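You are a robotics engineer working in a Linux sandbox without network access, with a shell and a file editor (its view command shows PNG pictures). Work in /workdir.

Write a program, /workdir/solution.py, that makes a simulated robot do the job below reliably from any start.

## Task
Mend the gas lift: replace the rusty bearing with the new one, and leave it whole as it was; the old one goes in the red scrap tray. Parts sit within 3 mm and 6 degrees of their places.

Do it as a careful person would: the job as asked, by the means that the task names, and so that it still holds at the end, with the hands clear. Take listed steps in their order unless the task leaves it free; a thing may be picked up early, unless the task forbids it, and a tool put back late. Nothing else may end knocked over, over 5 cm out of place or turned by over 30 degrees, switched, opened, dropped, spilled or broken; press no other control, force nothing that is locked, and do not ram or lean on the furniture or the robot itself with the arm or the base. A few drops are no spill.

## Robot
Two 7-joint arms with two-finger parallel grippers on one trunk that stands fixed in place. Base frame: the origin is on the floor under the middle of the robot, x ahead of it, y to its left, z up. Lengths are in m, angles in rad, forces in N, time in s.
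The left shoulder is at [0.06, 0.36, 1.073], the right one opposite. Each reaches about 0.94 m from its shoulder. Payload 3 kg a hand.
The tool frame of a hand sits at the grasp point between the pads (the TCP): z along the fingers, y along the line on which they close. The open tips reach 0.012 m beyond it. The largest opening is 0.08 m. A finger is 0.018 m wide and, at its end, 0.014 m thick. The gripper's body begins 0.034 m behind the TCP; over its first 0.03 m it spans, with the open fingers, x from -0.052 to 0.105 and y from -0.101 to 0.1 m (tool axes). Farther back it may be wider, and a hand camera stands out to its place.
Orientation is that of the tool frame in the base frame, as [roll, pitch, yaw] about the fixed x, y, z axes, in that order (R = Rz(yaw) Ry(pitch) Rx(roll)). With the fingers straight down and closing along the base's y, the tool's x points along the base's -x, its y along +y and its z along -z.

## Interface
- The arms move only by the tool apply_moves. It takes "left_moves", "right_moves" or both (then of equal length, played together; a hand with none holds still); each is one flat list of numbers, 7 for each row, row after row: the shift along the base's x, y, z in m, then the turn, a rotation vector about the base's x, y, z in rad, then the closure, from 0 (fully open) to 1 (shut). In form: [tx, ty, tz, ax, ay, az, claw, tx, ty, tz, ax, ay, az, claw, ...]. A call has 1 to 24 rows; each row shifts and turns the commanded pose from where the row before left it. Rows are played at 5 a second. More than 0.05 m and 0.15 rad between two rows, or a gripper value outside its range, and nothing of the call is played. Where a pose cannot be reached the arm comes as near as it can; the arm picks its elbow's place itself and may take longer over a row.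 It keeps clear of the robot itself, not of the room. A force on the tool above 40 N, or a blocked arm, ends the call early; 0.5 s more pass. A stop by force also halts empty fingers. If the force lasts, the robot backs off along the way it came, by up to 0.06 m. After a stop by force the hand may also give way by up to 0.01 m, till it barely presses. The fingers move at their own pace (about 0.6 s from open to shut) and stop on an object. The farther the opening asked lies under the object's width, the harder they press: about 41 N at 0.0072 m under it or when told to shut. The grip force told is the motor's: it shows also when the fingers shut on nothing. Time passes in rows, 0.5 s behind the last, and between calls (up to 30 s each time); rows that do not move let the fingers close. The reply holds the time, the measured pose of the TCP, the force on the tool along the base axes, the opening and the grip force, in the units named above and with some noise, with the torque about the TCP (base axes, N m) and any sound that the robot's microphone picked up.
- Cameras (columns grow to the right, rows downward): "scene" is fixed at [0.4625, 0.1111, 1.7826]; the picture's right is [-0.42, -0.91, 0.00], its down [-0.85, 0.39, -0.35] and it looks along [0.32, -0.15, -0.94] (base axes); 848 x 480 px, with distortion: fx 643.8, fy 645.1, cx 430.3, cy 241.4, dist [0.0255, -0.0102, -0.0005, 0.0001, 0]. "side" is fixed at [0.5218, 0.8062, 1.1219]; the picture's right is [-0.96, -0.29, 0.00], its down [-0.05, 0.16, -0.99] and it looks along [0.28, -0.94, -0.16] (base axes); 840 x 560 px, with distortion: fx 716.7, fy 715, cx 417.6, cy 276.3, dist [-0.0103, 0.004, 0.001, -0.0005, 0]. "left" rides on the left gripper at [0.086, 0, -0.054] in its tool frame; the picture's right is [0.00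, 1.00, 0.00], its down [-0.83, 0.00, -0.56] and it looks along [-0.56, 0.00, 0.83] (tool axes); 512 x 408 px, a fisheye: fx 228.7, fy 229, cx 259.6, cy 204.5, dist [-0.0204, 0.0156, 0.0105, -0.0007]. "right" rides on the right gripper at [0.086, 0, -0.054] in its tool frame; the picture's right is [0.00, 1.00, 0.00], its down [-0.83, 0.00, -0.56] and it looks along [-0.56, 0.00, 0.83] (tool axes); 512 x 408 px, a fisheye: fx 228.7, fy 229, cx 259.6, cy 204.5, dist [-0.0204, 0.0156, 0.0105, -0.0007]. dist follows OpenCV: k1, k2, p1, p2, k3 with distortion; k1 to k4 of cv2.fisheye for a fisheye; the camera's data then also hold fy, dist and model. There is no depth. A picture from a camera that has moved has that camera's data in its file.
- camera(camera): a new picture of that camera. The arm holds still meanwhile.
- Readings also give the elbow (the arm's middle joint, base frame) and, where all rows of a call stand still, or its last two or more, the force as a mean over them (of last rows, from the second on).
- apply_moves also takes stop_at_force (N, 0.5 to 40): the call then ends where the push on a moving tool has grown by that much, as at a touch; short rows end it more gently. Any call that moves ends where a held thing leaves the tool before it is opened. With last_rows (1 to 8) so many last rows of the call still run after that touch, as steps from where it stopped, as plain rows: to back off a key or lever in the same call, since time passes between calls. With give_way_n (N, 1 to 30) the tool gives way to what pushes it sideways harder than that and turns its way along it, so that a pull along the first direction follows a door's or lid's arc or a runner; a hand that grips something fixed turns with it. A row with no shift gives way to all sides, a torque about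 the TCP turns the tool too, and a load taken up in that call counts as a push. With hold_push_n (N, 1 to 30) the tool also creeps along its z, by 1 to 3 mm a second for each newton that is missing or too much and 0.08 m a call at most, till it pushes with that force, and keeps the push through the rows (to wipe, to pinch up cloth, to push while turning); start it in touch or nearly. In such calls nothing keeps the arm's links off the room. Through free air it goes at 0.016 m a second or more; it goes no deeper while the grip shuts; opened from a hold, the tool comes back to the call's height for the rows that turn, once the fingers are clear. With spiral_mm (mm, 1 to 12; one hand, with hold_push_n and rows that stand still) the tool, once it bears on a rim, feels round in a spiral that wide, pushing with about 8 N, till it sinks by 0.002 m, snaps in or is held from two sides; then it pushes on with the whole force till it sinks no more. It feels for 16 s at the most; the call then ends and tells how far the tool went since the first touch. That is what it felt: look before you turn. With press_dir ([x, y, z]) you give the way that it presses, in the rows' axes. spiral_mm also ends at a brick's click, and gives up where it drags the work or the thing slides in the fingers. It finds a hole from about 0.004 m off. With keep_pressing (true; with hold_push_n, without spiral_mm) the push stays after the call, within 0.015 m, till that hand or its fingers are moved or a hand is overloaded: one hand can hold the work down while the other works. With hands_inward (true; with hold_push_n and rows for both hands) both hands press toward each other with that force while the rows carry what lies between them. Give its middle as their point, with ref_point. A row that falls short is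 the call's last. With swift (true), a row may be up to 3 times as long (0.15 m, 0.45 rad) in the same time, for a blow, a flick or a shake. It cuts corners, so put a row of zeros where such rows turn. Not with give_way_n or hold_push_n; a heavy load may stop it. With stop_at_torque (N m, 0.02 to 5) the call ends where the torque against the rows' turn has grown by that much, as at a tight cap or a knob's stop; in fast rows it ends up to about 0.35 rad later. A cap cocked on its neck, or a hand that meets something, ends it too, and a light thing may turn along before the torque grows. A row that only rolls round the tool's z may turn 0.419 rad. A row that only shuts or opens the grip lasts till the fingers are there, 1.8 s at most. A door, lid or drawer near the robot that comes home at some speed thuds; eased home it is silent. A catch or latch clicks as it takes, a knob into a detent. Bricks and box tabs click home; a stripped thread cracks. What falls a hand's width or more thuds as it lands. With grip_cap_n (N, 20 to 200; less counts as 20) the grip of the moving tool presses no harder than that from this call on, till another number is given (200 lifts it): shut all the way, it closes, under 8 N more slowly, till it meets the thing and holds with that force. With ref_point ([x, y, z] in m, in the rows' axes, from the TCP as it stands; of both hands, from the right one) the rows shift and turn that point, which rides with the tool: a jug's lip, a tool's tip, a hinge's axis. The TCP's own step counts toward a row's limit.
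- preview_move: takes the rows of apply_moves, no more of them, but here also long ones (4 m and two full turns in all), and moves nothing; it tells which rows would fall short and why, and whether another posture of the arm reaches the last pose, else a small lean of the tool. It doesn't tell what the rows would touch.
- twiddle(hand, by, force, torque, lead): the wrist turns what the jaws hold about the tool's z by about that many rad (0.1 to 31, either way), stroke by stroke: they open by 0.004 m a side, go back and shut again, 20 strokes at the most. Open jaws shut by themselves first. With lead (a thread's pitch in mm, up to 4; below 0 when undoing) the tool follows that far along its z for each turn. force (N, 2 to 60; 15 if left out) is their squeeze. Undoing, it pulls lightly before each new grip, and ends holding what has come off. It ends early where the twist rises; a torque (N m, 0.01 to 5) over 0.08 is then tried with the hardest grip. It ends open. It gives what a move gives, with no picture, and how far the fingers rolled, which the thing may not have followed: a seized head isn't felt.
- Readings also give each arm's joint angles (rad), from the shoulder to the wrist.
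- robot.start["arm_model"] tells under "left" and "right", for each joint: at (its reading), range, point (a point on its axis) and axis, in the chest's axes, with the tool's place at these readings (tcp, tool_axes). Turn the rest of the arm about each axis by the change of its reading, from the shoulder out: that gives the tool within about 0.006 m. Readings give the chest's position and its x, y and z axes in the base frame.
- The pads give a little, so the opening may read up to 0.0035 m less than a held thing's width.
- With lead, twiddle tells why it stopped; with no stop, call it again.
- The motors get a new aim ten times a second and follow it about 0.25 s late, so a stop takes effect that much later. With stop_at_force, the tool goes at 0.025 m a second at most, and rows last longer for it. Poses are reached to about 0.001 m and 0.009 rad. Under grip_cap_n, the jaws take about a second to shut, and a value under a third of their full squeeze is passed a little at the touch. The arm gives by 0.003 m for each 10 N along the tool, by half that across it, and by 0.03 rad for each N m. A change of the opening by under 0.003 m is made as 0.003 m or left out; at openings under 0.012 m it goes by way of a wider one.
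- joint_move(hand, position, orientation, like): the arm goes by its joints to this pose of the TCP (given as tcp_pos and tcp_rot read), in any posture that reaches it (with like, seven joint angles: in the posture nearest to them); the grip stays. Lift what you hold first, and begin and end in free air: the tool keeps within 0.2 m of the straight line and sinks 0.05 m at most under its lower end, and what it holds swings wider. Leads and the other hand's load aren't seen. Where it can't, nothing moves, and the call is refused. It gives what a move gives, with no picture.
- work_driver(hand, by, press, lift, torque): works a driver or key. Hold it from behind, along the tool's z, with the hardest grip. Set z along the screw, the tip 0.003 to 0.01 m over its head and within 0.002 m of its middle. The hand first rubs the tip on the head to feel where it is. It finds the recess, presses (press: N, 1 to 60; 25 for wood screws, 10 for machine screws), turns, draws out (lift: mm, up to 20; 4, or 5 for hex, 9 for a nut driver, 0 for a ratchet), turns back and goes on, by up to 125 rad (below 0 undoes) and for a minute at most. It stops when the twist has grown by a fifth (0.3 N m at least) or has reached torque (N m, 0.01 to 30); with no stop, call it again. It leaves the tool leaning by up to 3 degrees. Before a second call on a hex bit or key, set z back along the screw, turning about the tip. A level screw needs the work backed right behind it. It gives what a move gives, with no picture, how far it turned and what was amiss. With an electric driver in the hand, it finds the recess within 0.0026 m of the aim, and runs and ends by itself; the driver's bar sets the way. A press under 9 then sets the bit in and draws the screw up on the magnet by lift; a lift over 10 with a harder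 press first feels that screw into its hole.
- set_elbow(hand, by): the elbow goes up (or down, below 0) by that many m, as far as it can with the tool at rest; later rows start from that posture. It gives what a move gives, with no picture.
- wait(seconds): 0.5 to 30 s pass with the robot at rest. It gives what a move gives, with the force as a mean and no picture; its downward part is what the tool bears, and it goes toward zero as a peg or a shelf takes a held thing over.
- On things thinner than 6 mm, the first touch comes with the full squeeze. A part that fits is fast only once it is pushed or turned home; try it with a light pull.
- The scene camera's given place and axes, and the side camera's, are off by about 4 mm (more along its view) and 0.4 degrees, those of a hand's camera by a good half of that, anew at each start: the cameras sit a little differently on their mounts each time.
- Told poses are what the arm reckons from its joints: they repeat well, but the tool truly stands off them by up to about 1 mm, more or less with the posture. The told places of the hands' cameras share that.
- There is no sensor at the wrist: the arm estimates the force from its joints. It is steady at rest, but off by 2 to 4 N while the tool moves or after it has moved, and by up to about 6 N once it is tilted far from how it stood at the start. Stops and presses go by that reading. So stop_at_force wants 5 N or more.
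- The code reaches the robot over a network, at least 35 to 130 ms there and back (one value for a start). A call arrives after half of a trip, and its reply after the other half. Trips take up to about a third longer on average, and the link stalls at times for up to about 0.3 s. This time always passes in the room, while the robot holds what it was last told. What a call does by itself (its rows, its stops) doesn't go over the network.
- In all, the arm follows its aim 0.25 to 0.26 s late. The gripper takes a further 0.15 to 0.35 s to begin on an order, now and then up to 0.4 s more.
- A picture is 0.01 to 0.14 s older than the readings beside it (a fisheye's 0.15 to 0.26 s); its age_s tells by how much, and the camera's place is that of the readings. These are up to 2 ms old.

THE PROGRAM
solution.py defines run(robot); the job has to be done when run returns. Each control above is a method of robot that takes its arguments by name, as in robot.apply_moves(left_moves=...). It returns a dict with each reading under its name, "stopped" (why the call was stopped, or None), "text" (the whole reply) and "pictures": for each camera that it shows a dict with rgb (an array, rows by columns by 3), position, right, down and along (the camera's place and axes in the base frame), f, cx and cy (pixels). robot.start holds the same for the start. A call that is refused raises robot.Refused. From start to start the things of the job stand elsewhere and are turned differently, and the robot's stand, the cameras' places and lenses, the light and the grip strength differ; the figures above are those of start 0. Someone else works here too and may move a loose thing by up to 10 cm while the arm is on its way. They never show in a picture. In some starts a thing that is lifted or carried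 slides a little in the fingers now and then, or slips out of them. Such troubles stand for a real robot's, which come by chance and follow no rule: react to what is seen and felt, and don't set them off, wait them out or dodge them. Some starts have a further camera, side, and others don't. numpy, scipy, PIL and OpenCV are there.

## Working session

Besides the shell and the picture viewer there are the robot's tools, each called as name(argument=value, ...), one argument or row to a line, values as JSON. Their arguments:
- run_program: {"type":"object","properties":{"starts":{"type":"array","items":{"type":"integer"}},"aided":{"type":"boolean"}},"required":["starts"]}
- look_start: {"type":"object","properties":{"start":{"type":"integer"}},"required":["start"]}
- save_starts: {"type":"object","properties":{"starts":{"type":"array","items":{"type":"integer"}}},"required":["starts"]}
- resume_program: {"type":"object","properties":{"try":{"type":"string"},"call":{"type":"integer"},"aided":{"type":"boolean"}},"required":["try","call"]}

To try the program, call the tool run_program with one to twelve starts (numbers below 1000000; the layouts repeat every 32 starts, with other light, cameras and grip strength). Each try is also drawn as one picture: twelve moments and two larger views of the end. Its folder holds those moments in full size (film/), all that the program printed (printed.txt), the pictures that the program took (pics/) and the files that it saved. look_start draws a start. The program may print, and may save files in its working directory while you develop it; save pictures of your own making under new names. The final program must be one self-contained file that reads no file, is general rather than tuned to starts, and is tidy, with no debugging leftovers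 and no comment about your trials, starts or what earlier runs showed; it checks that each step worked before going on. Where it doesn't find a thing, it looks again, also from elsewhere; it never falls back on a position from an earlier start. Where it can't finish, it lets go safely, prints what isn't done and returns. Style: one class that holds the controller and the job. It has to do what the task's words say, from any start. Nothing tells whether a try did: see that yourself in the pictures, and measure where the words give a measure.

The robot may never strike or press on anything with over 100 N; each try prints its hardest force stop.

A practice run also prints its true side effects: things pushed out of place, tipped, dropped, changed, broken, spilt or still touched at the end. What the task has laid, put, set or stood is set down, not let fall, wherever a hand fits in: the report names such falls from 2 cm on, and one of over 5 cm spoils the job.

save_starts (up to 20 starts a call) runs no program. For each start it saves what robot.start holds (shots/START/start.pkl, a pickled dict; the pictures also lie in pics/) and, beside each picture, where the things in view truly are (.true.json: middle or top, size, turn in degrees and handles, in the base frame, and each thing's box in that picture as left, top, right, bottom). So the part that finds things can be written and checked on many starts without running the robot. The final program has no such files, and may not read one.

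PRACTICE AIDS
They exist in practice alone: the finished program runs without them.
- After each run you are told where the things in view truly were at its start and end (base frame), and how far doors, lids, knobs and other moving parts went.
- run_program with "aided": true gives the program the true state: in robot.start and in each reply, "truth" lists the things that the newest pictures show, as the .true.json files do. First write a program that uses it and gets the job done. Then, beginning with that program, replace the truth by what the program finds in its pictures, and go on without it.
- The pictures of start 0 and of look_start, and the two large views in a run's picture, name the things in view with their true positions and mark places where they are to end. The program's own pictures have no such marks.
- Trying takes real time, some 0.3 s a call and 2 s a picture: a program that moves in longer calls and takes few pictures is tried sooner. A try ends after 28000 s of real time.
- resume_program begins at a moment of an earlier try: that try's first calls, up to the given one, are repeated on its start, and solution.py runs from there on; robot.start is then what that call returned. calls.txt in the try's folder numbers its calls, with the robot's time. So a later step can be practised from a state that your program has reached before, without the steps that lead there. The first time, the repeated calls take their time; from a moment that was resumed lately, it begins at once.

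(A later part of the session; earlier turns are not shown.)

```bash
cd /workdir && ls && wc -l src/* && cat src/a_head.py
```

```text
__pycache__
dev
pics
runs
shots
solution.py
src
start0
v
  466 src/a_head.py
  819 src/b_job.py
    3 src/c_tail.py
 1288 total
"""Mend the gas lift: strip it, swap the bearing, and build it up again."""
import contextlib
import itertools
from collections import namedtuple

import cv2
import numpy as np
from scipy.spatial.transform import Rotation

# Sizes are in m. "holes" are the radii of the openings in the top and in the underside. "seat" is
# the height of the underside over the board when the part is on the rod; "tips" is how far over
# the underside the fingertips take it.
Part = namedtuple("Part", "name colour radius height chamfer holes seat tips")
CAP = Part("cap", "orange", 0.0103, 0.016, 0.0015, (0, 0.005), 0.164, 0.0008)
WASHER = Part("washer", "grey", 0.0155, 0.008, 0, (0.0055, 0.0055), 0.155, 0.0008)
COLUMN = Part("column", "black", 0.0247, 0.105, 0, (0.0055, 0.015), 0.050, 0.080)
OLD = Part("rusty bearing", "brown", 0.0130, 0.012, 0, (0.0055, 0.0055), 0.138, 0.0015)
NEW = Part("new bearing", "grey", 0.0130, 0.012, 0, (0.0055, 0.0055), 0.138, 0.0012)
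MENDED = [NEW, COLUMN, WASHER, CAP]
ROD_TOP = 0.171
BOARD = np.array([0.60, 0.29, 0.009])
BASE = np.array([0.13, 0.13, 0.020])
TRAY = np.array([0.11, 0.09, 0.022])
TRAY_FLOOR = 0.004

# Lower and upper bounds of log(red / green), log(blue / green) and log(brightness), less the wood's.
COLOURS = {"orange": ([0.14, -0.60, -1.5], [0.80, 0.02, 0.7]),
           "brown": ([0.14, -0.40, -2.2], [0.70, 0.06, -0.1]),
           "red": ([0.28, 0.07, -1.8], [1.50, 0.45, 0.5]),
           "blue": ([-0.70, 0.40, -1.2], [-0.19, 0.90, 0.3]),
           "grey": ([-0.26, 0.13, -1.5], [0.02, 0.40, 1.2]),
           "black": ([-0.40, 0.10, -9.0], [0.10, 0.46, -1.1])}

UP = np.array([0.0, 0.0, 1.0])
SIDE = {"left": 1, "right": -1}
MAX_OPENING = 0.08
TILTS = np.radians([15, 22, 29])
ALL_TILTS = np.radians([15, 22, 29, 8, 0, -7, -14, 34, 39, -20, -28, 46, 54])
HOVER = 0.043

View = namedtuple("View", "place axes focal middle dist fisheye opening light tints")
Lie = namedtuple("Lie", "centre axis")
Box = namedtuple("Box", "centre yaw")
Grip = namedtuple("Grip", "part centre axis width tilt")


class Trouble(Exception):
    """A step went wrong in a way that another attempt may mend."""


class Stuck(Exception):
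    """The job cannot go on."""


# ---- geometry ----

def level(angle):
    return np.array([np.cos(angle), np.sin(angle), 0.0])


def unit(vector):
    return vector / np.linalg.norm(vector, axis=-1, keepdims=True)


def apart(first, second):
    """Horizontal distance."""
    return np.linalg.norm(first[..., :2] - second[..., :2], axis=-1)


def tool_axes(yaw, tilt):
    """Tool frame with the camera on the side of `yaw` and the fingers leaning that way by `tilt`."""
    x = level(yaw) * np.cos(tilt) + UP * np.sin(tilt)
    z = level(yaw) * np.sin(tilt) - UP * np.cos(tilt)
    return np.column_stack([x, np.cross(z, x), z])


def tip_drop(tilt):
    """How far the lowest edge of the fingertips lies under the TCP."""
    return 0.012 * np.cos(tilt) + 0.009 * abs(np.sin(tilt))


def hand_boxes(width):
    """The fingers and then the body of a hand, as boxes in tool axes, mirrored in y."""
    half = width / 2
    return np.array([([-0.009, half, -0.008], [0.009, half + 0.015, 0.012]),
                     ([-0.011, half, -0.036], [0.011, half + 0.027, -0.008]),
                     ([-0.030, -1, -0.125], [0.030, 0.103, -0.034]),
                     ([-0.052, -1, -0.085], [0.105, 0.022, -0.034]),
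                     ([-0.055, -1, -0.300], [0.055, 0.055, -0.100])])


def body_bottom(pose):
    """The height of the lowest corner of a hand's body."""
    return pose[2] + (hand_boxes(0)[2:] * tool_axes(*pose[3:])[2]).min(1).sum(1).min()


def tilt_limits(part):
    """The hand's tilts between which it turns a fallen part. A small one topples the rest of the way."""
    return np.radians([-14, 76] if part is COLUMN else [-19, 38])


def grip_width(part, lie, pose):
    """How wide a part is between the fingers."""
    return part.height if abs(tool_axes(*pose[3:])[:, 1] @ lie.axis) > 0.7 else 2 * part.radius


def settled(part, axis):
    """The axis with which a part comes to rest when it is let go at a slant."""
    if np.hypot(*axis[:2]) * part.height / 2 > abs(axis[2]) * part.radius:
        return unit(axis * [1, 1, 0])
    return UP if axis[2] > 0 or two_way(part) else -UP


def depth_under(part, axis):
    """How far a part's lowest point lies under its centre."""
    return abs(axis[2]) * part.height / 2 + np.hypot(*axis[:2]) * part.radius


def two_way(part):
    return part.holes[0] == part.holes[1]


def alike(first, second, distance, angle):
    return apart(first, second) < distance and np.abs(first - second)[3:].max() < angle


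def raised(pose, by):
    return pose + [0, 0, by, 0, 0]


def circle(centre, axis, radius, count=40):
    first = unit(np.cross(axis, [0.6, 0.3, 0.2]))
    angles = np.linspace(0, 2 * np.pi, count, endpoint=False)[:, None]
    return centre + radius * (np.cos(angles) * first + np.sin(angles) * np.cross(axis, first))


def box_grid(box, size, step):
    """A level grid of points over a box's footprint."""
    xs, ys = (np.linspace(-s / 2, s / 2, int(round(s / step)) + 1) for s in size[:2])
    return box.centre + xs[:, None, None] * level(box.yaw) + ys[None, :, None] * level(box.yaw + np.pi / 2)


def depth_inside(box, size, points):
    """How far points lie inside a box's footprint; below 0 outside."""
    offsets = (points - box.centre) @ np.column_stack([level(box.yaw), level(box.yaw + np.pi / 2)])
    return (size[:2] / 2 - np.abs(offsets)).min(-1)


def box_points(top, size, solid):
    """Points on the upper half of a box, or of its walls alone."""
    grid = box_grid(top, size, 0.008)
    points = grid.reshape(-1, 3) if solid else np.vstack([grid[0], grid[-1], grid[:, 0], grid[:, -1]])
    return np.vstack([points, points - UP * size[2] / 2])


def cylinder_points(centre, axis, radius, height):
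    ring = np.vstack([circle(centre, axis, radius, 16), centre])
    return np.vstack([ring + axis * along for along in np.linspace(-height / 2, height / 2, int(height / 0.01) + 2)])


def distance_to_part(points, part, lie):
    along = (points - lie.centre) @ lie.axis
    across = np.linalg.norm(points - lie.centre - np.outer(along, lie.axis), axis=1)
    return np.hypot(np.maximum(across - part.radius, 0), np.maximum(abs(along) - part.height / 2, 0)).min()


# ---- pictures ----

def view_of(picture, opening=np.inf):
    light = cv2.GaussianBlur((picture["rgb"].astype(np.float32) / 255) ** 2.2, (0, 0), 0.6)
    logs = np.log(light ** (1 / 2.2) + 0.02)
    return View(place=np.array(picture["position"]), axes=np.array([picture[k] for k in ("right", "down", "along")]),
                focal=np.array([picture["f"], picture.get("fy", picture["f"])]),
                middle=np.array([picture["cx"], picture["cy"]]), dist=np.array(picture.get("dist", np.zeros(5))),
                fisheye=picture.get("model") == "fisheye", opening=opening, light=light,
                tints=np.dstack([logs[..., 0] - logs[..., 1], logs[..., 2] - logs[..., 1], logs.mean(2)]))


def project(view, points):
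    x, y, z = np.moveaxis((points - view.place) @ view.axes.T, -1, 0)
    k = view.dist
    if view.fisheye:
        across = np.hypot(x, y) + 1e-12
        angle = np.arctan2(across, z)
        scale = angle * np.polyval([k[3], k[2], k[1], k[0], 1], angle ** 2) / across
        u, v = x * scale, y * scale
    else:
        x, y = np.clip([x, y] / np.maximum(z, 0.01), -1.5, 1.5)
        square = x * x + y * y
        scale = np.polyval([k[4], k[1], k[0], 1], square)
        u = x * scale + 2 * k[2] * x * y + k[3] * (square + 2 * x * x)
        v = y * scale + 2 * k[3] * x * y + k[2] * (square + 2 * y * y)
    return np.stack([u, v], -1) * view.focal + view.middle


def in_sight(view, points):
    """Which points are in the picture; for a hand's camera, in its round field and not behind the hand."""
    pixels = project(view, points)
    inside = ((pixels > 2) & (pixels < np.array(view.light.shape[1::-1]) - 3)).all(-1)
    if view.fisheye:
        right, down = np.moveaxis((pixels - view.middle) / view.focal, -1, 0)
        inside &= (np.hypot(right, down) < 1.07) & (down < np.where(abs(right) < 4.4 * view.opening - 0.04, 0.6, 0.24))
    return inside


def sample(image, pixels):
    x, y = np.float32(np.moveaxis(pixels, -1, 0))
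    return cv2.remap(image, np.atleast_2d(x), np.atleast_2d(y), cv2.INTER_LINEAR,
                     borderMode=cv2.BORDER_REPLICATE).reshape(*x.shape, -1)


def tints_at(view, points):
    return sample(view.tints, project(view, points))


def coloured(tints, colour):
    low, high = COLOURS[colour]
    return ((tints > low) & (tints < high)).all(-1)


def along_sight(view, point, height):
    """Where the line of sight to a point passes a height."""
    return view.place + (point - view.place) * (height - view.place[2]) / (point[2] - view.place[2])


def blobs(mask):
    """The connected patches of a mask, the largest first."""
    mask = cv2.morphologyEx(np.uint8(mask), cv2.MORPH_OPEN, np.ones((2, 2), np.uint8), anchor=(0, 0)) & mask
    _, labels, stats, _ = cv2.connectedComponentsWithStats(mask)
    return [labels == i for i in 1 + np.argsort(-stats[1:, cv2.CC_STAT_AREA])[:4]]


def rectangle_round(points):
    """The smallest box round level points, with its yaw along the longer side, and its sides."""
    middle, sides, degrees = cv2.minAreaRect(np.float32(points[:, :2] * 1000))
    yaw = (np.radians(degrees) + (sides[1] > sides[0]) * np.pi / 2) % np.pi
    return Box(np.r_[np.array(middle) / 1000, points[0, 2]], yaw), np.sort(sides)[::-1] / 1000


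# An outline is (points, directions of the edge there, which of them show).

def line_outline(start, end, count, shown=True):
    return np.linspace(start, end, count), np.tile(unit(np.subtract(end, start)), (count, 1)), np.full(count, shown)


def joined(outlines):
    return [np.concatenate(column) for column in zip(*outlines)]


def box_outline(box, size):
    corners = box_grid(box, size, size[:2].min())[[0, -1, -1, 0, 0], [0, 0, -1, -1, 0]]
    return joined([line_outline(0.88 * a + 0.12 * b, 0.12 * a + 0.88 * b, 14) for a, b in zip(corners, corners[1:])])


def part_outline(eye, part, lie):
    centre, axis = lie
    ends = np.array([part.height / 2 - part.chamfer, -part.height / 2])
    outward = circle(np.zeros(3), axis, 1.0)
    around = np.cross(axis, outward)
    edges = []
    for end, hole in zip(ends, part.holes):
        rim = centre + end * axis + part.radius * outward
        open_to_eye = (eye - rim[0]) @ axis * np.sign(end) > 0
        edges.append((rim, around, open_to_eye | (((eye - rim) * outward).sum(1) > 0.003)))
        edges.append((centre + end * axis + hole * outward[::2], around[::2], np.full(20, open_to_eye and hole > 0)))
    sight = eye - centre - ((eye - centre) @ axis) * axis
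    share = min(part.radius / np.linalg.norm(sight), 1)
    for side in (1, -1):
        foot = centre + part.radius * (share * unit(sight) + side * np.sqrt(1 - share ** 2) * np.cross(axis, unit(sight)))
        edges.append(line_outline(*(foot + 0.8 * end * axis for end in ends), min(int(part.height / 0.004), 8), share < 0.7))
    return joined(edges)


def pads_outline(opening):
    """The edges of the two finger pads that a hand's camera sees, in tool axes."""
    edges = []
    for side in (1, -1):
        for start, end, count in [([9, 2, 10.5], [9, 8.3, 10.5], 6), ([9, 9.3, 8.5], [9, 9.3, -2], 8),
                                  ([5, 8.4, -4], [-6, 8.4, -4], 5), ([-9, 7.2, -4], [-9, 1.8, -4], 5)]:
            ends = (np.array([start, end]) / 1000 + [0, opening / 2, 0]) * [1, side, 1]
            edges.append(line_outline(*ends[::side], count))
    return joined(edges)


def match(view, outline, spans, dark_inside=False):
    """Finds the parameters, about 0 +- spans, with which outline(parameters) lies on the picture's edges.

    Gives them with the share of the outline that has an edge under it, all directions counting alike.
    """
    spans = np.array(spans, float)
    params = np.zeros(len(spans))
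    for coarse in (True, False, False):
        points, directions, shown = outline(params)
        whole, shown = shown.sum(), shown & in_sight(view, points)
        if shown.sum() < 0.4 * whole:
            return params, 0.0
        pixels = project(view, points[shown])
        along = unit(project(view, (points + 1e-4 * directions)[shown]) - pixels)
        normals = np.column_stack([along[:, 1], -along[:, 0]])
        nudged = [project(view, outline(params + 0.01 * span)[0][shown]) for span in np.diag(spans)]
        slopes = 100 * ((nudged - pixels) * normals).sum(2).T
        width = 8 + coarse * int(np.abs(slopes).sum(1).max() * 4)
        offsets = np.arange(-width - 3, width + 4) / 4
        colours = sample(view.light, pixels[:, None] + offsets[:, None] * normals[:, None])
        usual = cv2.blur(colours, (25, 1)) if coarse else colours.mean(1, keepdims=True)
        steps = (colours[:, 6:] - colours[:, :-6]) / (np.broadcast_to(usual, colours.shape)[:, 3:-3] + 0.008)
        strength = np.maximum(steps.sum(2), 0) if dark_inside else np.linalg.norm(steps, axis=2)
        offsets = offsets[3:-3]
        rows = np.arange(len(pixels))
        if coarse:
            counts = np.clip(np.abs(slopes).max(0) / 0.8, 1, 30000 ** (1 / len(spans)) / 2).astype(int)
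            grid = np.array(list(itertools.product(*(np.linspace(-1, 1, 2 * n + 1) for n in counts))))
            votes = np.tanh(strength / 0.8)[rows, np.rint(grid @ slopes.T * 4).astype(int) + width].mean(1)
            params += grid[np.argmax(votes - 0.02 * (grid ** 2).mean(1))] * spans
            continue
        peak = np.argmax(strength * np.exp(-(offsets / 2.5) ** 2), axis=1)
        near = np.exp(-((offsets - offsets[peak, None]) / 0.8) ** 2) * strength ** 4 + 1e-9
        misses = (near * offsets).sum(1) / near.sum(1)
        trust = np.tanh(strength[rows, peak] / 0.4) ** 2
        change = np.zeros(len(spans))
        for _ in range(6):
            weighted = slopes.T * trust / (1 + ((misses - slopes @ change) / 0.5) ** 2)
            change = np.linalg.solve(weighted @ slopes + np.eye(len(spans)), weighted @ misses)
        params += change * spans
    found = trust * np.exp(-((misses - slopes @ change) / 0.9) ** 2)
    return params, np.sqrt(abs(np.linalg.det(normals.T * found @ normals)) / (np.linalg.det(normals.T @ normals) + 1e-6))


def match_box(view, box, size, spans):
    """Fits the top of a box; spans are for x, y, z and yaw."""
    def moved(params):
        return Box(box.centre + params[:3], box.yaw + params[3])
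    params, score = match(view, lambda params: box_outline(moved(params), size), spans)
    return moved(params), score


def find_board(view, near):
    """The top of the wooden board, searched at the height of a point near it, or None."""
    points = box_grid(Box(near, 0), [0.9, 1.6], 0.004)
    tints = tints_at(view, points)
    yellowness = tints[..., 0] - tints[..., 1]
    for blob in blobs(in_sight(view, points) & (yellowness > 0.22) & (yellowness < 0.62) & (tints[..., 2] > -1.1)):
        box, sides = rectangle_round(points[blob])
        scales = BOARD[:2] / np.maximum(sides, 0.01)
        if abs(scales[0] / scales[1] - 1) < 0.08 and 0.6 < scales[0] < 1.6:
            box = Box(view.place + (box.centre - view.place) * scales[0], box.yaw)
            box, score = match_box(view, box, BOARD, [0.008, 0.008, 0.015, 0.02])
            if score > 0.4:
                return box
    return None


def find_box(view, board, size, colour, height_doubt=0.003):
    """The top of the lift's base or of the tray, on or at the board, or None."""
    points = box_grid(Box(board.centre + UP * size[2], board.yaw), BOARD[:2] + 0.08, 0.002)
    for blob in blobs(in_sight(view, points) & coloured(tints_at(view, points), colour)):
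        box, sides = rectangle_round(points[blob])
        if (np.abs(sides - size[:2] - 0.005) < 0.022).all():
            fits = [match_box(view, Box(box.centre, box.yaw + turn), size, [0.012, 0.012, height_doubt, 0.12])
                    for turn in (0, np.pi / 2)]
            box, score = max(fits, key=lambda fit: fit[1])
            if score > 0.35:
                return box
    return None


def against_wood(view, board):
    """The view with its tints counted from those of the board's wood."""
    points = box_grid(board, BOARD[:2] - 0.02, 0.01)
    tints = tints_at(view, points)[in_sight(view, points)]
    wood = tints[np.abs(tints[:, 0] - tints[:, 1] - 0.4) < 0.2]
    if len(wood) < 15:
        raise Trouble("the board is not in the picture")
    return view._replace(tints=view.tints - np.float32(np.median(wood, axis=0)))


def patches(view, part, near, span, lying):
    """Where, at the height of `near`, the picture has a patch of a part's colour and size; the likeliest first.

    The patch is a round one, or else the oblong of the part `lying` at the yaw that comes with it.
    """
    step = 0.002 if span > 0.1 else 0.001
    points = box_grid(Box(near, 0), [2 * span] * 2, step)
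    tints = tints_at(view, points)
    mask = in_sight(view, points) & coloured(tints, part.colour)
    if part.colour == "grey":
        levels = np.uint8(np.clip(128 + tints * [100, 100, 60], 0, 255))
        mask &= np.abs(levels - np.int16(cv2.medianBlur(levels, int(0.035 / step) * 2 + 1))).max(2) > 7
    mask = np.float32(mask)
    yaws = np.arange(18 if lying else 1) * np.pi / 18
    if lying:
        around = box_grid(Box(np.zeros(3), 0), [0.148] * 2, step)
        depths = [depth_inside(Box(np.zeros(3), yaw), np.array([part.height, 2 * part.radius]), around) for yaw in yaws]
        zones = [(depth > 0, abs(depth + 0.006) < 0.006) for depth in depths]
        responses = [cv2.filter2D(mask, -1, inner / inner.sum() - outer / outer.sum()) for inner, outer in zones]
    else:
        inner, outer = (cv2.GaussianBlur(mask, (0, 0), share * part.radius / step) for share in (0.7, 1.6))
        responses = [inner - 0.7 * outer]
    response, best = np.max(responses, axis=0), np.argmax(responses, axis=0)
    while response.max() > (0.3 if lying else 0.12):
        peak = np.unravel_index(response.argmax(), response.shape)
        yield Box(points[peak], yaws[best[peak]])
        response[apart(points, points[peak]) < 1.5 * part.radius] = 0


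def match_part(view, part, lie, span):
    """Fits a part that stands or lies at a known height; gives its lie and how well it fits."""
    lying = lie.axis[2] == 0
    if lying:
        part = part._replace(holes=(0, 0))

    def moved(params):
        axis = level(np.arctan2(lie.axis[1], lie.axis[0]) + params[2]) if lying else lie.axis
        return Lie(lie.centre + [params[0], params[1], 0], axis)
    params, score = match(view, lambda params: part_outline(view.place, part, moved(params)), [span, span, 0.3][:2 + lying])
    lie = moved(params)
    return lie, score * min(1.0, 2 * colour_share(view, part, lie))


def colour_share(view, part, lie):
    """How much of what should be a part's upper side has its colour."""
    if lie.axis[2] == 0:
        points = lie.centre + UP * part.radius + np.linspace(-0.45, 0.45, 24)[:, None] * part.height * lie.axis
        points = np.vstack([points + np.cross(UP, lie.axis) * part.radius * side for side in (-0.5, 0, 0.5)])
    else:
        points = circle(lie.centre + UP * part.height / 2, UP, (part.radius + 0.005) / 2)
    return coloured(tints_at(view, points), part.colour).mean()


def right_way(view, part, lie, expected):
    """A lie with its axis toward the top: away from the wide, dark hole where an end shows, and else as expected."""
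    facing = unit(view.place - lie.centre) @ lie.axis
    right = lie.axis @ expected > -0.5
    if not two_way(part) and abs(facing) > 0.5:
        end = lie.centre + np.sign(facing) * lie.axis * part.height / 2
        hole, ring = (np.median(tints_at(view, circle(end, lie.axis, radius))[:, 2])
                      for radius in (0.65 * part.holes[1], (part.radius + part.holes[1]) / 2))
        right = (ring > hole + 0.17) == (facing < 0)
    return lie if right else Lie(lie.centre, -lie.axis)


def find_part(view, part, near, span, ground, possible, fallen):
    """The lies that a part may have near a point, each with its score, whichever way up it is.

    ground(point) is the height of what is under a point, and possible(point) tells whether the part
    may be there. Only a `fallen` part may lie on its side.
    """
    def likeliest(height, lying=False):
        found = patches(view, part, np.r_[near[:2], ground(near) + height], span, lying)
        return itertools.islice((patch for patch in found if possible(patch.centre)), 12)

    def fit(point, seen_at, middle_at, axis):
        under = ground(along_sight(view, point, ground(point) + seen_at))
        centre = np.r_[along_sight(view, point, under + seen_at)[:2], under + middle_at]
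        return match_part(view, part, Lie(centre, axis), 0.004 + part.radius / 4)

    fits = []
    for patch in likeliest(part.height - 0.004):
        fits.append(fit(patch.centre, part.height - 0.004, part.height / 2, UP))
        if fallen and part is CAP:
            fits.append(fit(patch.centre, part.height - 0.004, part.height / 2, -UP))
        if fallen and part is not COLUMN:
            fits += [fit(patch.centre, part.radius, part.radius, level(turn)) for turn in np.arange(6) * np.pi / 6]
    if fallen and part is COLUMN:
        fits += [fit(patch.centre, part.radius, part.radius, level(patch.yaw)) for patch in likeliest(part.radius, True)]
    return [(lie, score) for lie, score in fits if possible(lie.centre)]
```

```bash
cd /workdir && cat src/b_job.py | head -520
```

```text
class GasLiftMender:
    """The controller and the job. Poses are arrays of [x, y, z, yaw, tilt]; see tool_axes."""

    def __init__(self, robot):
        self.robot = robot
        self.now = robot.start
        self.heard = ""
        self.chest = np.array(robot.start["chest position"])
        self.shoulder = {hand: self.chest + robot.start["arm_model"][hand]["point"][0] for hand in SIDE}
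        self.aim = {hand: (self.tcp(hand), self.axes(hand)) for hand in SIDE}
        self.pose = {hand: self.measured_pose(hand) for hand in SIDE}
        self.claw = dict.fromkeys(SIDE, 0.0)
        self.grip = dict.fromkeys(SIDE)
        self.camera_error = {}
        self.main = self.board = self.base = self.tray = None
        self.stack = [OLD, COLUMN, WASHER, CAP]
        self.cap_fast = False
        self.loose = {}
        self.lost = {}
        self.put_yaw = {}
        self.failed_poses = []
        self.empty_places = []

    # ---- arms ----

    def tcp(self, hand):
        return np.array(self.now[hand + "_tcp_pos"])

    def axes(self, hand):
        return Rotation.from_euler("xyz", self.now[hand + "_tcp_rot"]).as_matrix()

    def opening(self, hand):
        return self.now[hand + "_gripper_width"]

    def measured_pose(self, hand):
        x, y, z = self.axes(hand)[:, 0]
        yaw = (SIDE[hand] * np.arctan2(y, x) + np.pi / 2) % (2 * np.pi) - np.pi / 2
        return np.r_[self.tcp(hand), SIDE[hand] * yaw, np.arcsin(z)]

    def note(self, reply):
        self.now = reply
        self.heard += " ".join(line for line in reply["text"].splitlines() if line.startswith("heard"))

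    def pause(self, seconds):
        self.note(self.robot.wait(seconds=seconds))

    def play(self, hand, steps, **options):
        rows = [float(value) for step in steps for value in (*step, self.claw[hand])]
        self.note(self.robot.apply_moves(**{hand + "_moves": rows}, **options))
        return self.now["stopped"] or ""

    def go(self, hand, goal, step=0.03, touch=None):
        """Moves straight to a pose. With `touch` (N) it ends at a contact and then returns True."""
        start = self.pose[hand]
        change = goal - start
        count = int(max(1, np.ceil(np.linalg.norm(change[:3]) / step), np.ceil(np.linalg.norm(change[3:]) / 0.12)))
        askew = np.abs(self.aim[hand][1] - tool_axes(*start[3:])).max() > 0.015
        path = np.linspace(start, goal, count + 1)[0 if askew else 1:]
        options = {"stop_at_force": touch} if touch else {}
        for first in range(0, len(path), 24):
            steps, aim = [], self.aim[hand]
            for pose in path[first:first + 24]:
                place, axes = pose[:3], tool_axes(*pose[3:])
                steps.append((*(place - aim[0]), *Rotation.from_matrix(axes @ aim[1].T).as_rotvec()))
                aim = place, axes
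            stopped = self.play(hand, steps, **options)
            self.aim[hand], self.pose[hand] = aim, pose
            if stopped or "out of reach" in self.now["text"]:
                passed = np.linspace(start, pose, 400)
                misses = [np.linalg.norm(p[:3] - self.tcp(hand)) + 0.1 * np.linalg.norm(tool_axes(*p[3:]) - self.axes(hand))
                          for p in passed]
                self.pose[hand] = passed[np.argmin(misses)]
                if "on the row's line" in stopped:
                    self.aim[hand] = (self.pose[hand][:3], aim[1])
                    return True
                self.take_measured_aim(hand)
                if not stopped:
                    self.failed_poses.append((hand, goal))
                raise Trouble(stopped or f"the {hand} arm fell short")
            self.check_hold(hand)
        return False

    def lower(self, hand, pose, beyond):
        """Goes gently down to a pose and `beyond` it till a touch; gives how far over the pose it ended.

        A stop well over the pose counts as a touch only when it comes twice at one height.
        """
        over = np.inf
        while self.go(hand, raised(pose, -beyond), step=0.004, touch=5.5):
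            over, before = self.tcp(hand)[2] - pose[2], over
            if over < 0.003 or over > before - 0.002:
                break
        return self.tcp(hand)[2] - pose[2]

    def take_measured_aim(self, hand):
        self.aim[hand] = (self.tcp(hand), self.axes(hand))
        self.pose[hand] = np.r_[self.tcp(hand), self.pose[hand][3:]]

    def ask_opening(self, hand, width):
        self.claw[hand] = float(np.clip(1 - width / MAX_OPENING, 0, 1))

    def set_opening(self, hand, width):
        self.ask_opening(hand, width)
        if self.play(hand, [np.zeros(6)] * 2):
            self.take_measured_aim(hand)

    def fits_fingers(self, hand, width):
        return -0.004 < self.opening(hand) - width < 0.0025

    def check_hold(self, hand):
        if self.grip[hand] and not self.fits_fingers(hand, self.grip[hand].width):
            raise Trouble(f"the {self.grip[hand].part.name} has left the fingers")

    # ---- what stands where ----

    def floor(self):
        return self.board.centre[2]

    def rod(self, height):
        """The point of the rod's axis at a height over the board."""
        return np.r_[self.base.centre[:2], self.floor() + height]

    def seated(self, part):
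        return Lie(self.rod(part.seat + part.height / 2), UP)

    def ground(self, point):
        """The height of what a loose part would rest on at a point."""
        for box, size, height in ((self.base, BASE, BASE[2]), (self.tray, TRAY, TRAY_FLOOR), (self.board, BOARD, 0)):
            if depth_inside(box, size, point) > 0:
                return self.floor() + height
        return self.floor() - BOARD[2]

    def away(self):
        """The direction across the board from the robot to the leaflet behind it."""
        across = level(self.board.yaw + np.pi / 2)
        return across * np.sign(across @ (self.board.centre - self.chest))

    def obstacles(self, but=None):
        """Points on everything that stands on the table."""
        clouds = [box_points(self.base, BASE, True), box_points(self.tray, TRAY, False),
                  cylinder_points(self.rod(0.030), UP, 0.035, 0.020),
                  cylinder_points(self.rod(0.085), UP, 0.014, 0.106),
                  cylinder_points(self.rod(ROD_TOP - 0.02), UP, 0.005, 0.040)]
        lies = {**self.loose, **{part: self.seated(part) for part in self.stack}}
        clouds += [cylinder_points(*lie, part.radius, part.height) for part, lie in lies.items() if part is not but]
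        if but in self.loose and depth_inside(self.board, BOARD, self.loose[but].centre) < 0:
            clouds.append(box_points(self.board, BOARD, False))
        foot = self.board.centre + self.away() * (BOARD[1] / 2 + 0.04)
        clouds.append([foot + level(self.board.yaw) * along + (UP + 0.45 * self.away()) * height
                       for along in np.arange(-0.3, 0.31, 0.02) for height in np.arange(0, 0.27, 0.02)])
        return np.vstack(clouds)

    # ---- reach and clearance ----

    def heading(self, hand, place):
        offset = place[:2] - self.shoulder[hand][:2]
        return np.arctan2(offset[1], offset[0])

    def wrist(self, hand, pose):
        along = tool_axes(*pose[3:])[:, 2]
        behind = pose[:3] - 0.207 * along
        inward = self.shoulder[hand] - behind
        return behind + 0.088 * unit(inward - (inward @ along) * along)

    def reaches(self, hand, pose):
        return (np.linalg.norm(self.wrist(hand, pose) - self.shoulder[hand]) < 0.70
                and not any(hand == other and alike(pose, failed, 0.06, 0.1) for other, failed in self.failed_poses))

    def clearance(self, hand, pose, width, points):
        """The least distance from the points to the fingers, the hand and the wrist."""
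        local = (points - pose[:3]) @ tool_axes(*pose[3:])
        local[:, 1] = abs(local[:, 1])
        gaps = [np.linalg.norm(local - np.clip(local, *box), axis=1).min() for box in hand_boxes(width)]
        wrist = self.wrist(hand, pose)
        gaps.append(np.hypot(np.maximum(apart(points, wrist) - 0.06, 0), np.minimum(points[:, 2] - wrist[2], 0)).min() - 0.07)
        return min(gaps)

    def yaws(self, hand, place):
        """The hand's yaws for work at a place, the most natural first."""
        return self.heading(hand, place) + SIDE[hand] * np.radians(np.r_[0, 15, -15, 30:271:15])

    def grip_poses(self, hand, part, lie, tilts):
        """The poses in which a hand may take a loose part, the best first.

        For a fallen part, those from which a change of tilt rights it come before those at the `tilts`.
        """
        place = np.r_[lie.centre[:2], self.ground(lie.centre)]
        low, high = tilt_limits(part)
        if lie.axis[2]:
            yaws = [*self.put_yaw.get((part, hand), ()), *self.yaws(hand, place)]
            ways = [*itertools.product(yaws, (low, high) if lie.axis[2] < 0 else ()), *itertools.product(yaws, tilts)]
            return [np.r_[place + UP * (part.tips + tip_drop(tilt)), yaw, tilt] for yaw, tilt in ways]
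        if part is COLUMN:
            quarters, offsets = (2, 0), [along * lie.axis + UP * 0.018 for along in (0.025, -0.025, 0.036, -0.036)]
        else:
            quarters, offsets = (2, 0, 1, 3), [UP * part.tips]
        righting = [(0, low, offsets[0]), (2, high, offsets[0])]
        heading, poses = self.heading(hand, place), []
        for ways in (righting, list(itertools.product(quarters, tilts, offsets))):
            for askew, (quarter, tilt, offset) in itertools.product((0, 0.32, -0.32), ways):
                yaw = np.arctan2(lie.axis[1], lie.axis[0]) + quarter * np.pi / 2 + askew
                roll = (SIDE[hand] * (yaw - heading) + 0.45) % (2 * np.pi) - 0.45
                if roll < 5.0:
                    poses.append(np.r_[place + offset + UP * tip_drop(tilt), heading + SIDE[hand] * roll, tilt])
        return poses

    def has_room(self, hand, pose, part, lie, points, margin):
        """Whether a hand reaches a pose and can open round a part there, clear of the points."""
        if not self.reaches(hand, raised(pose, 0.02)) or body_bottom(pose) < self.floor() + 0.002:
            return False
        width = grip_width(part, lie, pose) + 0.016
        lowest = min(pose[2] - tip_drop(pose[4]), body_bottom(pose))
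        return (self.clearance(hand, pose, width, points[points[:, 2] > lowest - 0.0005]) > margin
                and self.clearance(hand, pose, width, cylinder_points(*lie, part.radius, part.height)) > 0.002)

    def grip_pose(self, hand, part, lie, tilts, points, margin):
        """The best pose with room for taking a loose part, or None."""
        return next((pose for pose in self.grip_poses(hand, part, lie, tilts)
                     if self.has_room(hand, pose, part, lie, points, margin)), None)

    def rod_pose(self, part, tilt):
        place = self.rod(part.seat + part.tips + tip_drop(tilt))
        return np.r_[place, self.heading(self.main, place), tilt]

    def rod_tilts(self):
        """The tilts at which the main hand can lift the column off the rod."""
        tilts = [tilt for tilt in TILTS
                 if self.reaches(self.main, raised(self.rod_pose(COLUMN, tilt), ROD_TOP - COLUMN.seat + 0.015))]
        if not tilts:
            raise Stuck("the lift is out of reach")
        return tilts

    def carried(self, hand, pose):
        """How the held part would lie with the hand at a pose."""
        axes = tool_axes(*pose[3:])
        return Lie(pose[:3] + axes @ self.grip[hand].centre, axes @ self.grip[hand].axis)

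    def passes(self, hand, pose, points, margin=0.012):
        grip = self.grip[hand]
        if grip and distance_to_part(points, grip.part, self.carried(hand, pose)) < margin + 0.003:
            return False
        widths = {self.opening(hand), self.opening(hand) if grip else MAX_OPENING * (1 - self.claw[hand])}
        return all(self.clearance(hand, pose, width, points) > margin for width in widths)

    def travel(self, hand, goal):
        """Goes up as far as need be, across, and down to a pose in free air."""
        points = self.obstacles()
        start = self.pose[hand]
        way = np.linspace(start, goal, int(apart(goal, start) / 0.015 + np.abs(goal - start)[3:].max() / 0.15) + 2)
        way[:, 2] = max(start[2], goal[2])
        while way[0, 2] < self.floor() + 0.3 and not all(self.passes(hand, pose, points) for pose in way):
            way[:, 2] += 0.01
        for pose in (way[0], way[-1], goal):
            if np.abs(pose - self.pose[hand]).max() > 1e-4:
                self.go(hand, pose)
        if np.linalg.norm(self.tcp(hand) - goal[:3]) > 0.0035:
            self.take_measured_aim(hand)
            self.go(hand, goal)

    def straighten(self, hand):
        """Brings an elbow that has swung aside back over the line from the shoulder to the wrist."""
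        across = level(self.heading(hand, self.wrist(hand, self.pose[hand])) + np.pi / 2)
        if abs((self.now[hand + "_elbow"] - self.shoulder[hand]) @ across) > 0.07:
            self.note(self.robot.set_elbow(hand=hand, by=0.3))

    def rest(self, hand):
        """Takes a hand up and out to its own side, clear of the other one and of the scene camera's view."""
        place = self.shoulder[hand] + [0.36, SIDE[hand] * 0.08, 0.02]
        goal = np.r_[place, self.heading(hand, place), TILTS[0]]
        if np.abs(goal - self.pose[hand]).max() > 0.01:
            if self.pose[hand][2] < goal[2] - 0.08:
                self.go(hand, raised(self.pose[hand], goal[2] - 0.08 - self.pose[hand][2]))
            self.go(hand, goal, step=0.045)
            self.straighten(hand)

    def other(self, hand):
        return next(side for side in SIDE if side != hand)

    def use(self, hand):
        self.rest(self.other(hand))
        self.straighten(hand)
        if hand not in self.camera_error:
            self.calibrate(hand)

    def setting_pose(self, hand, place, yaw):
        """The pose in which the held part, as upright as the hand can turn it, touches the ground at a place."""
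        grip = self.grip[hand]
        low, high = tilt_limits(grip.part)
        axes = {tilt: tool_axes(yaw, tilt) @ grip.axis for tilt in (np.clip(grip.tilt, low, high), low, high)}
        tilt = max(axes, key=lambda tilt: settled(grip.part, axes[tilt])[2])
        return self.pose_for(hand, np.r_[place[:2], self.ground(place) + depth_under(grip.part, axes[tilt])], yaw, tilt)

    def choose_spot(self, hand, near, users=()):
        """The pose for setting the held part down at a free spot where each (hand, tilts) of `users` can take it."""
        part, points = self.grip[hand].part, self.obstacles()
        spots = box_grid(self.board, BOARD - 0.085, 0.01).reshape(-1, 3)
        room = np.array([apart(points, spot).min() for spot in spots])
        spots = spots[(room > part.radius + 0.035) & (depth_inside(self.tray, TRAY, spots) < 0)]
        for margin, count in ((0.025, 3), (0.008, 7)):
            for spot in spots[np.argsort(apart(spots, near))]:
                poses = (self.setting_pose(hand, spot, yaw) for yaw in self.yaws(hand, spot)[:count])
                pose = next((pose for pose in poses
                             if self.has_room(hand, pose, part, self.carried(hand, pose), points, margin)), None)
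                if pose is None:
                    continue
                axis = settled(part, self.carried(hand, pose).axis)
                lie = Lie(spot + UP * depth_under(part, axis), axis)
                if distance_to_part(points, part, lie) > 0.03 and all(
                        any(self.has_room(user, grip, part, lie, points, margin)
                            for grip in self.grip_poses(user, part, lie, tilts)[:count * len(tilts) or None])
                        for user, tilts in (users if lie.axis[2] > 0 else [(hand, ())])):
                    return pose
        raise Stuck(f"there is no free spot for the {part.name}")

    # ---- looking ----

    def picture(self, camera):
        self.pause(0.5)
        picture = self.robot.camera(camera=camera)["pictures"][camera]
        if camera not in SIDE:
            return view_of(picture)
        view = view_of(picture, 0 if self.grip[camera] else self.opening(camera))
        return view._replace(place=view.place - self.axes(camera) @ self.camera_error.get(camera, np.zeros(3)))

    def look(self, camera):
        return against_wood(self.picture(camera), self.board)

    def calibrate(self, hand):
        """Finds how far a hand's camera sits off its told place, from the finger pads seen against the table."""
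        self.ask_opening(hand, 0.06)
        for aside in (0.15, 0.05, 0.25):
            place = self.board.centre + [0, SIDE[hand] * aside, 0.28]
            self.travel(hand, np.r_[place, self.heading(hand, place), np.pi / 4])
            view, axes = self.picture(hand), self.axes(hand)
            view = view._replace(place=(view.place - self.tcp(hand)) @ axes, axes=view.axes @ axes, opening=np.inf)
            points, directions, shown = pads_outline(self.opening(hand))
            error, score = match(view, lambda shift: (points + shift, directions, shown), [0.008] * 3, dark_inside=True)
            if score > 0.7:
                self.camera_error[hand] = error
                return
        raise Stuck(f"the {hand} camera does not show its fingers")

    def look_down(self, hand, place, height):
        """A hand's view of a place from about a height over the board."""
        tilts = [self.grip[hand].tilt] if self.grip[hand] else np.radians([15, 29, 40])
        yaw, points = self.heading(hand, place), self.obstacles()
        for rise, back, tilt in itertools.product(np.arange(0, 0.16, 0.03), (0.04, 0.08, 0.14, 0.2), tilts):
            pose = np.r_[np.r_[place[:2], self.floor() + height + rise] - back * level(yaw), yaw, tilt]
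            if self.reaches(hand, pose) and self.passes(hand, pose, points, 0.025):
                self.use(hand)
                self.travel(hand, pose)
                return self.look(hand)
        raise Trouble(f"the {hand} hand cannot look there")

    def nearer_hand(self, place):
        return min(SIDE, key=lambda hand: apart(self.shoulder[hand], place))

    def wide_views(self):
        """Views of the whole table: the scene camera's, and then the hands' from high up."""
        for hand in SIDE:
            self.rest(hand)
        yield self.picture("scene")
        for ahead, hand in itertools.product((0.52, 0.62), SIDE):
            self.rest(self.other(hand))
            self.rest(hand)
            place = self.shoulder[hand] + [ahead, -SIDE[hand] * 0.2, 0.05]
            self.go(hand, np.r_[place, self.heading(hand, place), TILTS[-1]], step=0.045)
            yield self.picture(hand)

    def survey(self):
        """Finds the board, the lift, the tray and the new bearing."""
        for view in self.wide_views():
            self.board = find_board(view, self.chest + [0.7, 0, -0.3])
            if self.board:
                view = against_wood(view, self.board)
                self.base, self.tray = find_box(view, self.board, BASE, "blue"), find_box(view, self.board, TRAY, "red")
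                if self.base and self.tray:
                    break
        else:
            raise Stuck("the board with the lift and the tray is not to be found")
        self.lost[NEW] = self.rod(0) - 0.1 * self.away()
        self.spot(NEW, view, self.board.centre, 0.3)
        self.main = min(SIDE, key=lambda hand: apart(self.shoulder[hand], self.base.centre)
                        - 0.2 * apart(self.shoulder[hand], self.tray.centre))
        self.use(self.main)
        base = self.find_lift()
        self.shift_all(base.centre - self.rod(BASE[2]))
        self.base = base
        self.feel_height()
        self.centre_on_cap()

    def shift_all(self, shift):
        self.board, self.base, self.tray = (Box(box.centre + shift, box.yaw) for box in (self.board, self.base, self.tray))
        self.loose = {part: Lie(lie.centre + shift, lie.axis) for part, lie in self.loose.items()}

    def find_lift(self):
        """The lift's base as the main hand sees it from above."""
        for height in (0.28, 0.32, 0.25):
            view = self.look_down(self.main, self.base.centre - 0.03 * self.away(), height)
            base = find_box(view, self.board, BASE, "blue", height_doubt=0.025)
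            if base:
                return base
        raise Stuck("the lift does not show from close above")

    def feel_height(self):
        """Takes the exact height of the lift from a light touch on its cap."""
        hand, tilt = self.main, self.rod_tilts()[0]
        yaw = self.heading(hand, self.base.centre)
        edge = tool_axes(yaw, tilt) @ [-0.009, 0, 0.012]
        pose = np.r_[self.rod(CAP.seat + CAP.height) - edge, yaw, tilt]
        self.ask_opening(hand, 0)
        for _ in range(3):
            self.travel(hand, raised(pose, 0.015))
            error = self.lower(hand, pose, 0.012)
            if abs(error) < 0.008:
                self.shift_all(UP * error)
                self.go(hand, raised(pose, 0.03))
                return
        raise Stuck("the cap is not felt where it was seen")

    def centre_on_cap(self):
        """Takes the exact place of the rod from a close look at the cap."""
        self.ask_opening(self.main, 2 * CAP.radius + 0.022)
        for rise in (0, 0.015, 0.03):
            self.travel(self.main, raised(self.over_rod(CAP), rise))
            lie, score = match_part(self.look(self.main), CAP, self.seated(CAP), 0.006)
            if score > 0.4:
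                self.base = Box(np.r_[lie.centre[:2], self.base.centre[2]], self.base.yaw)
                return
        raise Stuck("the cap does not show on the lift")

    def sightings(self, part, view, near, span, fallen):
        """The lies that a loose part may have in a view, each with how sure it is (0 is barely); the surest first."""
        def possible(point):
            return (depth_inside(self.board, BOARD + [0.4, 0.1, 0], point) > 0
                    and apart(point, self.base.centre) > 0.022 + part.radius
                    and sum(apart(point, place) < 0.02 for place in self.empty_places) < 2
                    and all(apart(point, lie.centre) > other.radius + 0.004
                            for other, lie in self.loose.items() if other is not part))

        def needed(lie):
            return 0.36 if part is COLUMN else 0.48 if lie.axis[2] else 0.52 if part is CAP else 0.58
        found = find_part(view, part, near, span, self.ground, possible, fallen)
        return sorted(((lie, score - needed(lie)) for lie, score in found), key=lambda sighting: -sighting[1])

    def spot(self, part, view, near, span, fallen=False):
        """Looks for a loose part in a view and notes how it lies; tells whether it was found."""
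        sightings = self.sightings(part, view, near, span, fallen)
        if not sightings or sightings[0][1] < 0:
            return False
        self.loose[part] = right_way(view, part, sightings[0][0], self.loose[part].axis if part in self.loose else UP)
        self.lost.pop(part, None)
        return True

    def miss(self, part, reason):
        """Notes that a loose part is not where it was believed to be."""
        self.lost[part] = self.loose.pop(part).centre
        self.empty_places.append(self.lost[part])
        return Trouble(reason)

    def see_loose(self, part, hand):
        """Finds a loose part again from where the hand is."""
        view, last = self.look(hand), self.loose[part]
        fallen = last.axis[2] < 0.99
        if not (self.spot(part, view, last.centre, 0.03, fallen) or self.spot(part, view, last.centre, 0.13, fallen)):
            raise self.miss(part, f"the {part.name} is not where it was")

    def see_tray(self, hand):
        for height in (0.11, 0.2):
            view = self.look_down(hand, self.tray.centre, height)
            tray = find_box(view, self.board, TRAY, "red")
            if tray:
                self.tray = tray
                return view
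        raise Trouble("the tray is not where it was")

    def over_rod(self, part):
        """The pose from which the main hand sees a part on the rod."""
        return raised(self.rod_pose(part, self.rod_tilts()[0]), max(ROD_TOP + 0.025 - part.seat - part.tips, 0.04))

    def on_rod(self, part):
        """Whether a part is at its seat: by its look, and in doubt by feeling for it."""
        hand, width = self.main, 2 * part.radius
        self.ask_opening(hand, width + 0.022)
        self.travel(hand, self.over_rod(part))
        lie, score = match_part(self.look(hand), part._replace(holes=(0, 0)), self.seated(part), 0.004)
        if score > 0.4 and apart(lie.centre, self.base.centre) < 0.0035:
            return True
        self.reach_for(hand, part, self.rod_pose(part, self.pose[hand][4]))
        self.set_opening(hand, width - 0.008)
        felt = self.fits_fingers(hand, width)
        self.set_opening(hand, width + 0.022)
        self.go(hand, self.over_rod(part), step=0.015)
        return felt

    def search(self, part):
        """Looks for a lost part all over the table, and closely at whatever may be it; tells whether it was found."""
        tried = []
        for view in self.wide_views():
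            with contextlib.suppress(Trouble):
                sightings = self.sightings(part, against_wood(view, self.board), self.board.centre, 0.5, True)
                leads = [lie.centre for lie, sureness in sightings if sureness > -0.2]
                for place in [*leads[:30], self.lost[part]]:
                    if all(apart(place, earlier) > 0.05 for earlier in tried):
                        tried.append(place)
                        hand = self.nearer_hand(place)
                        self.ask_opening(hand, 0.06)
                        if self.spot(part, self.look_down(hand, place, 0.14), place, 0.1, True):
                            return True
        return False

    def take_stock(self):
        """Finds out anew where the lift is, what is on its rod, and where the rest is."""
        doubtful = [part for part, place in self.lost.items() if apart(place, self.base.centre) < 0.04]
        base = self.find_lift()
        if apart(base.centre, self.base.centre) > 0.004:
            self.base = Box(np.r_[base.centre[:2], self.base.centre[2]], base.yaw)
        for part in doubtful:
            if self.on_rod(part):
```

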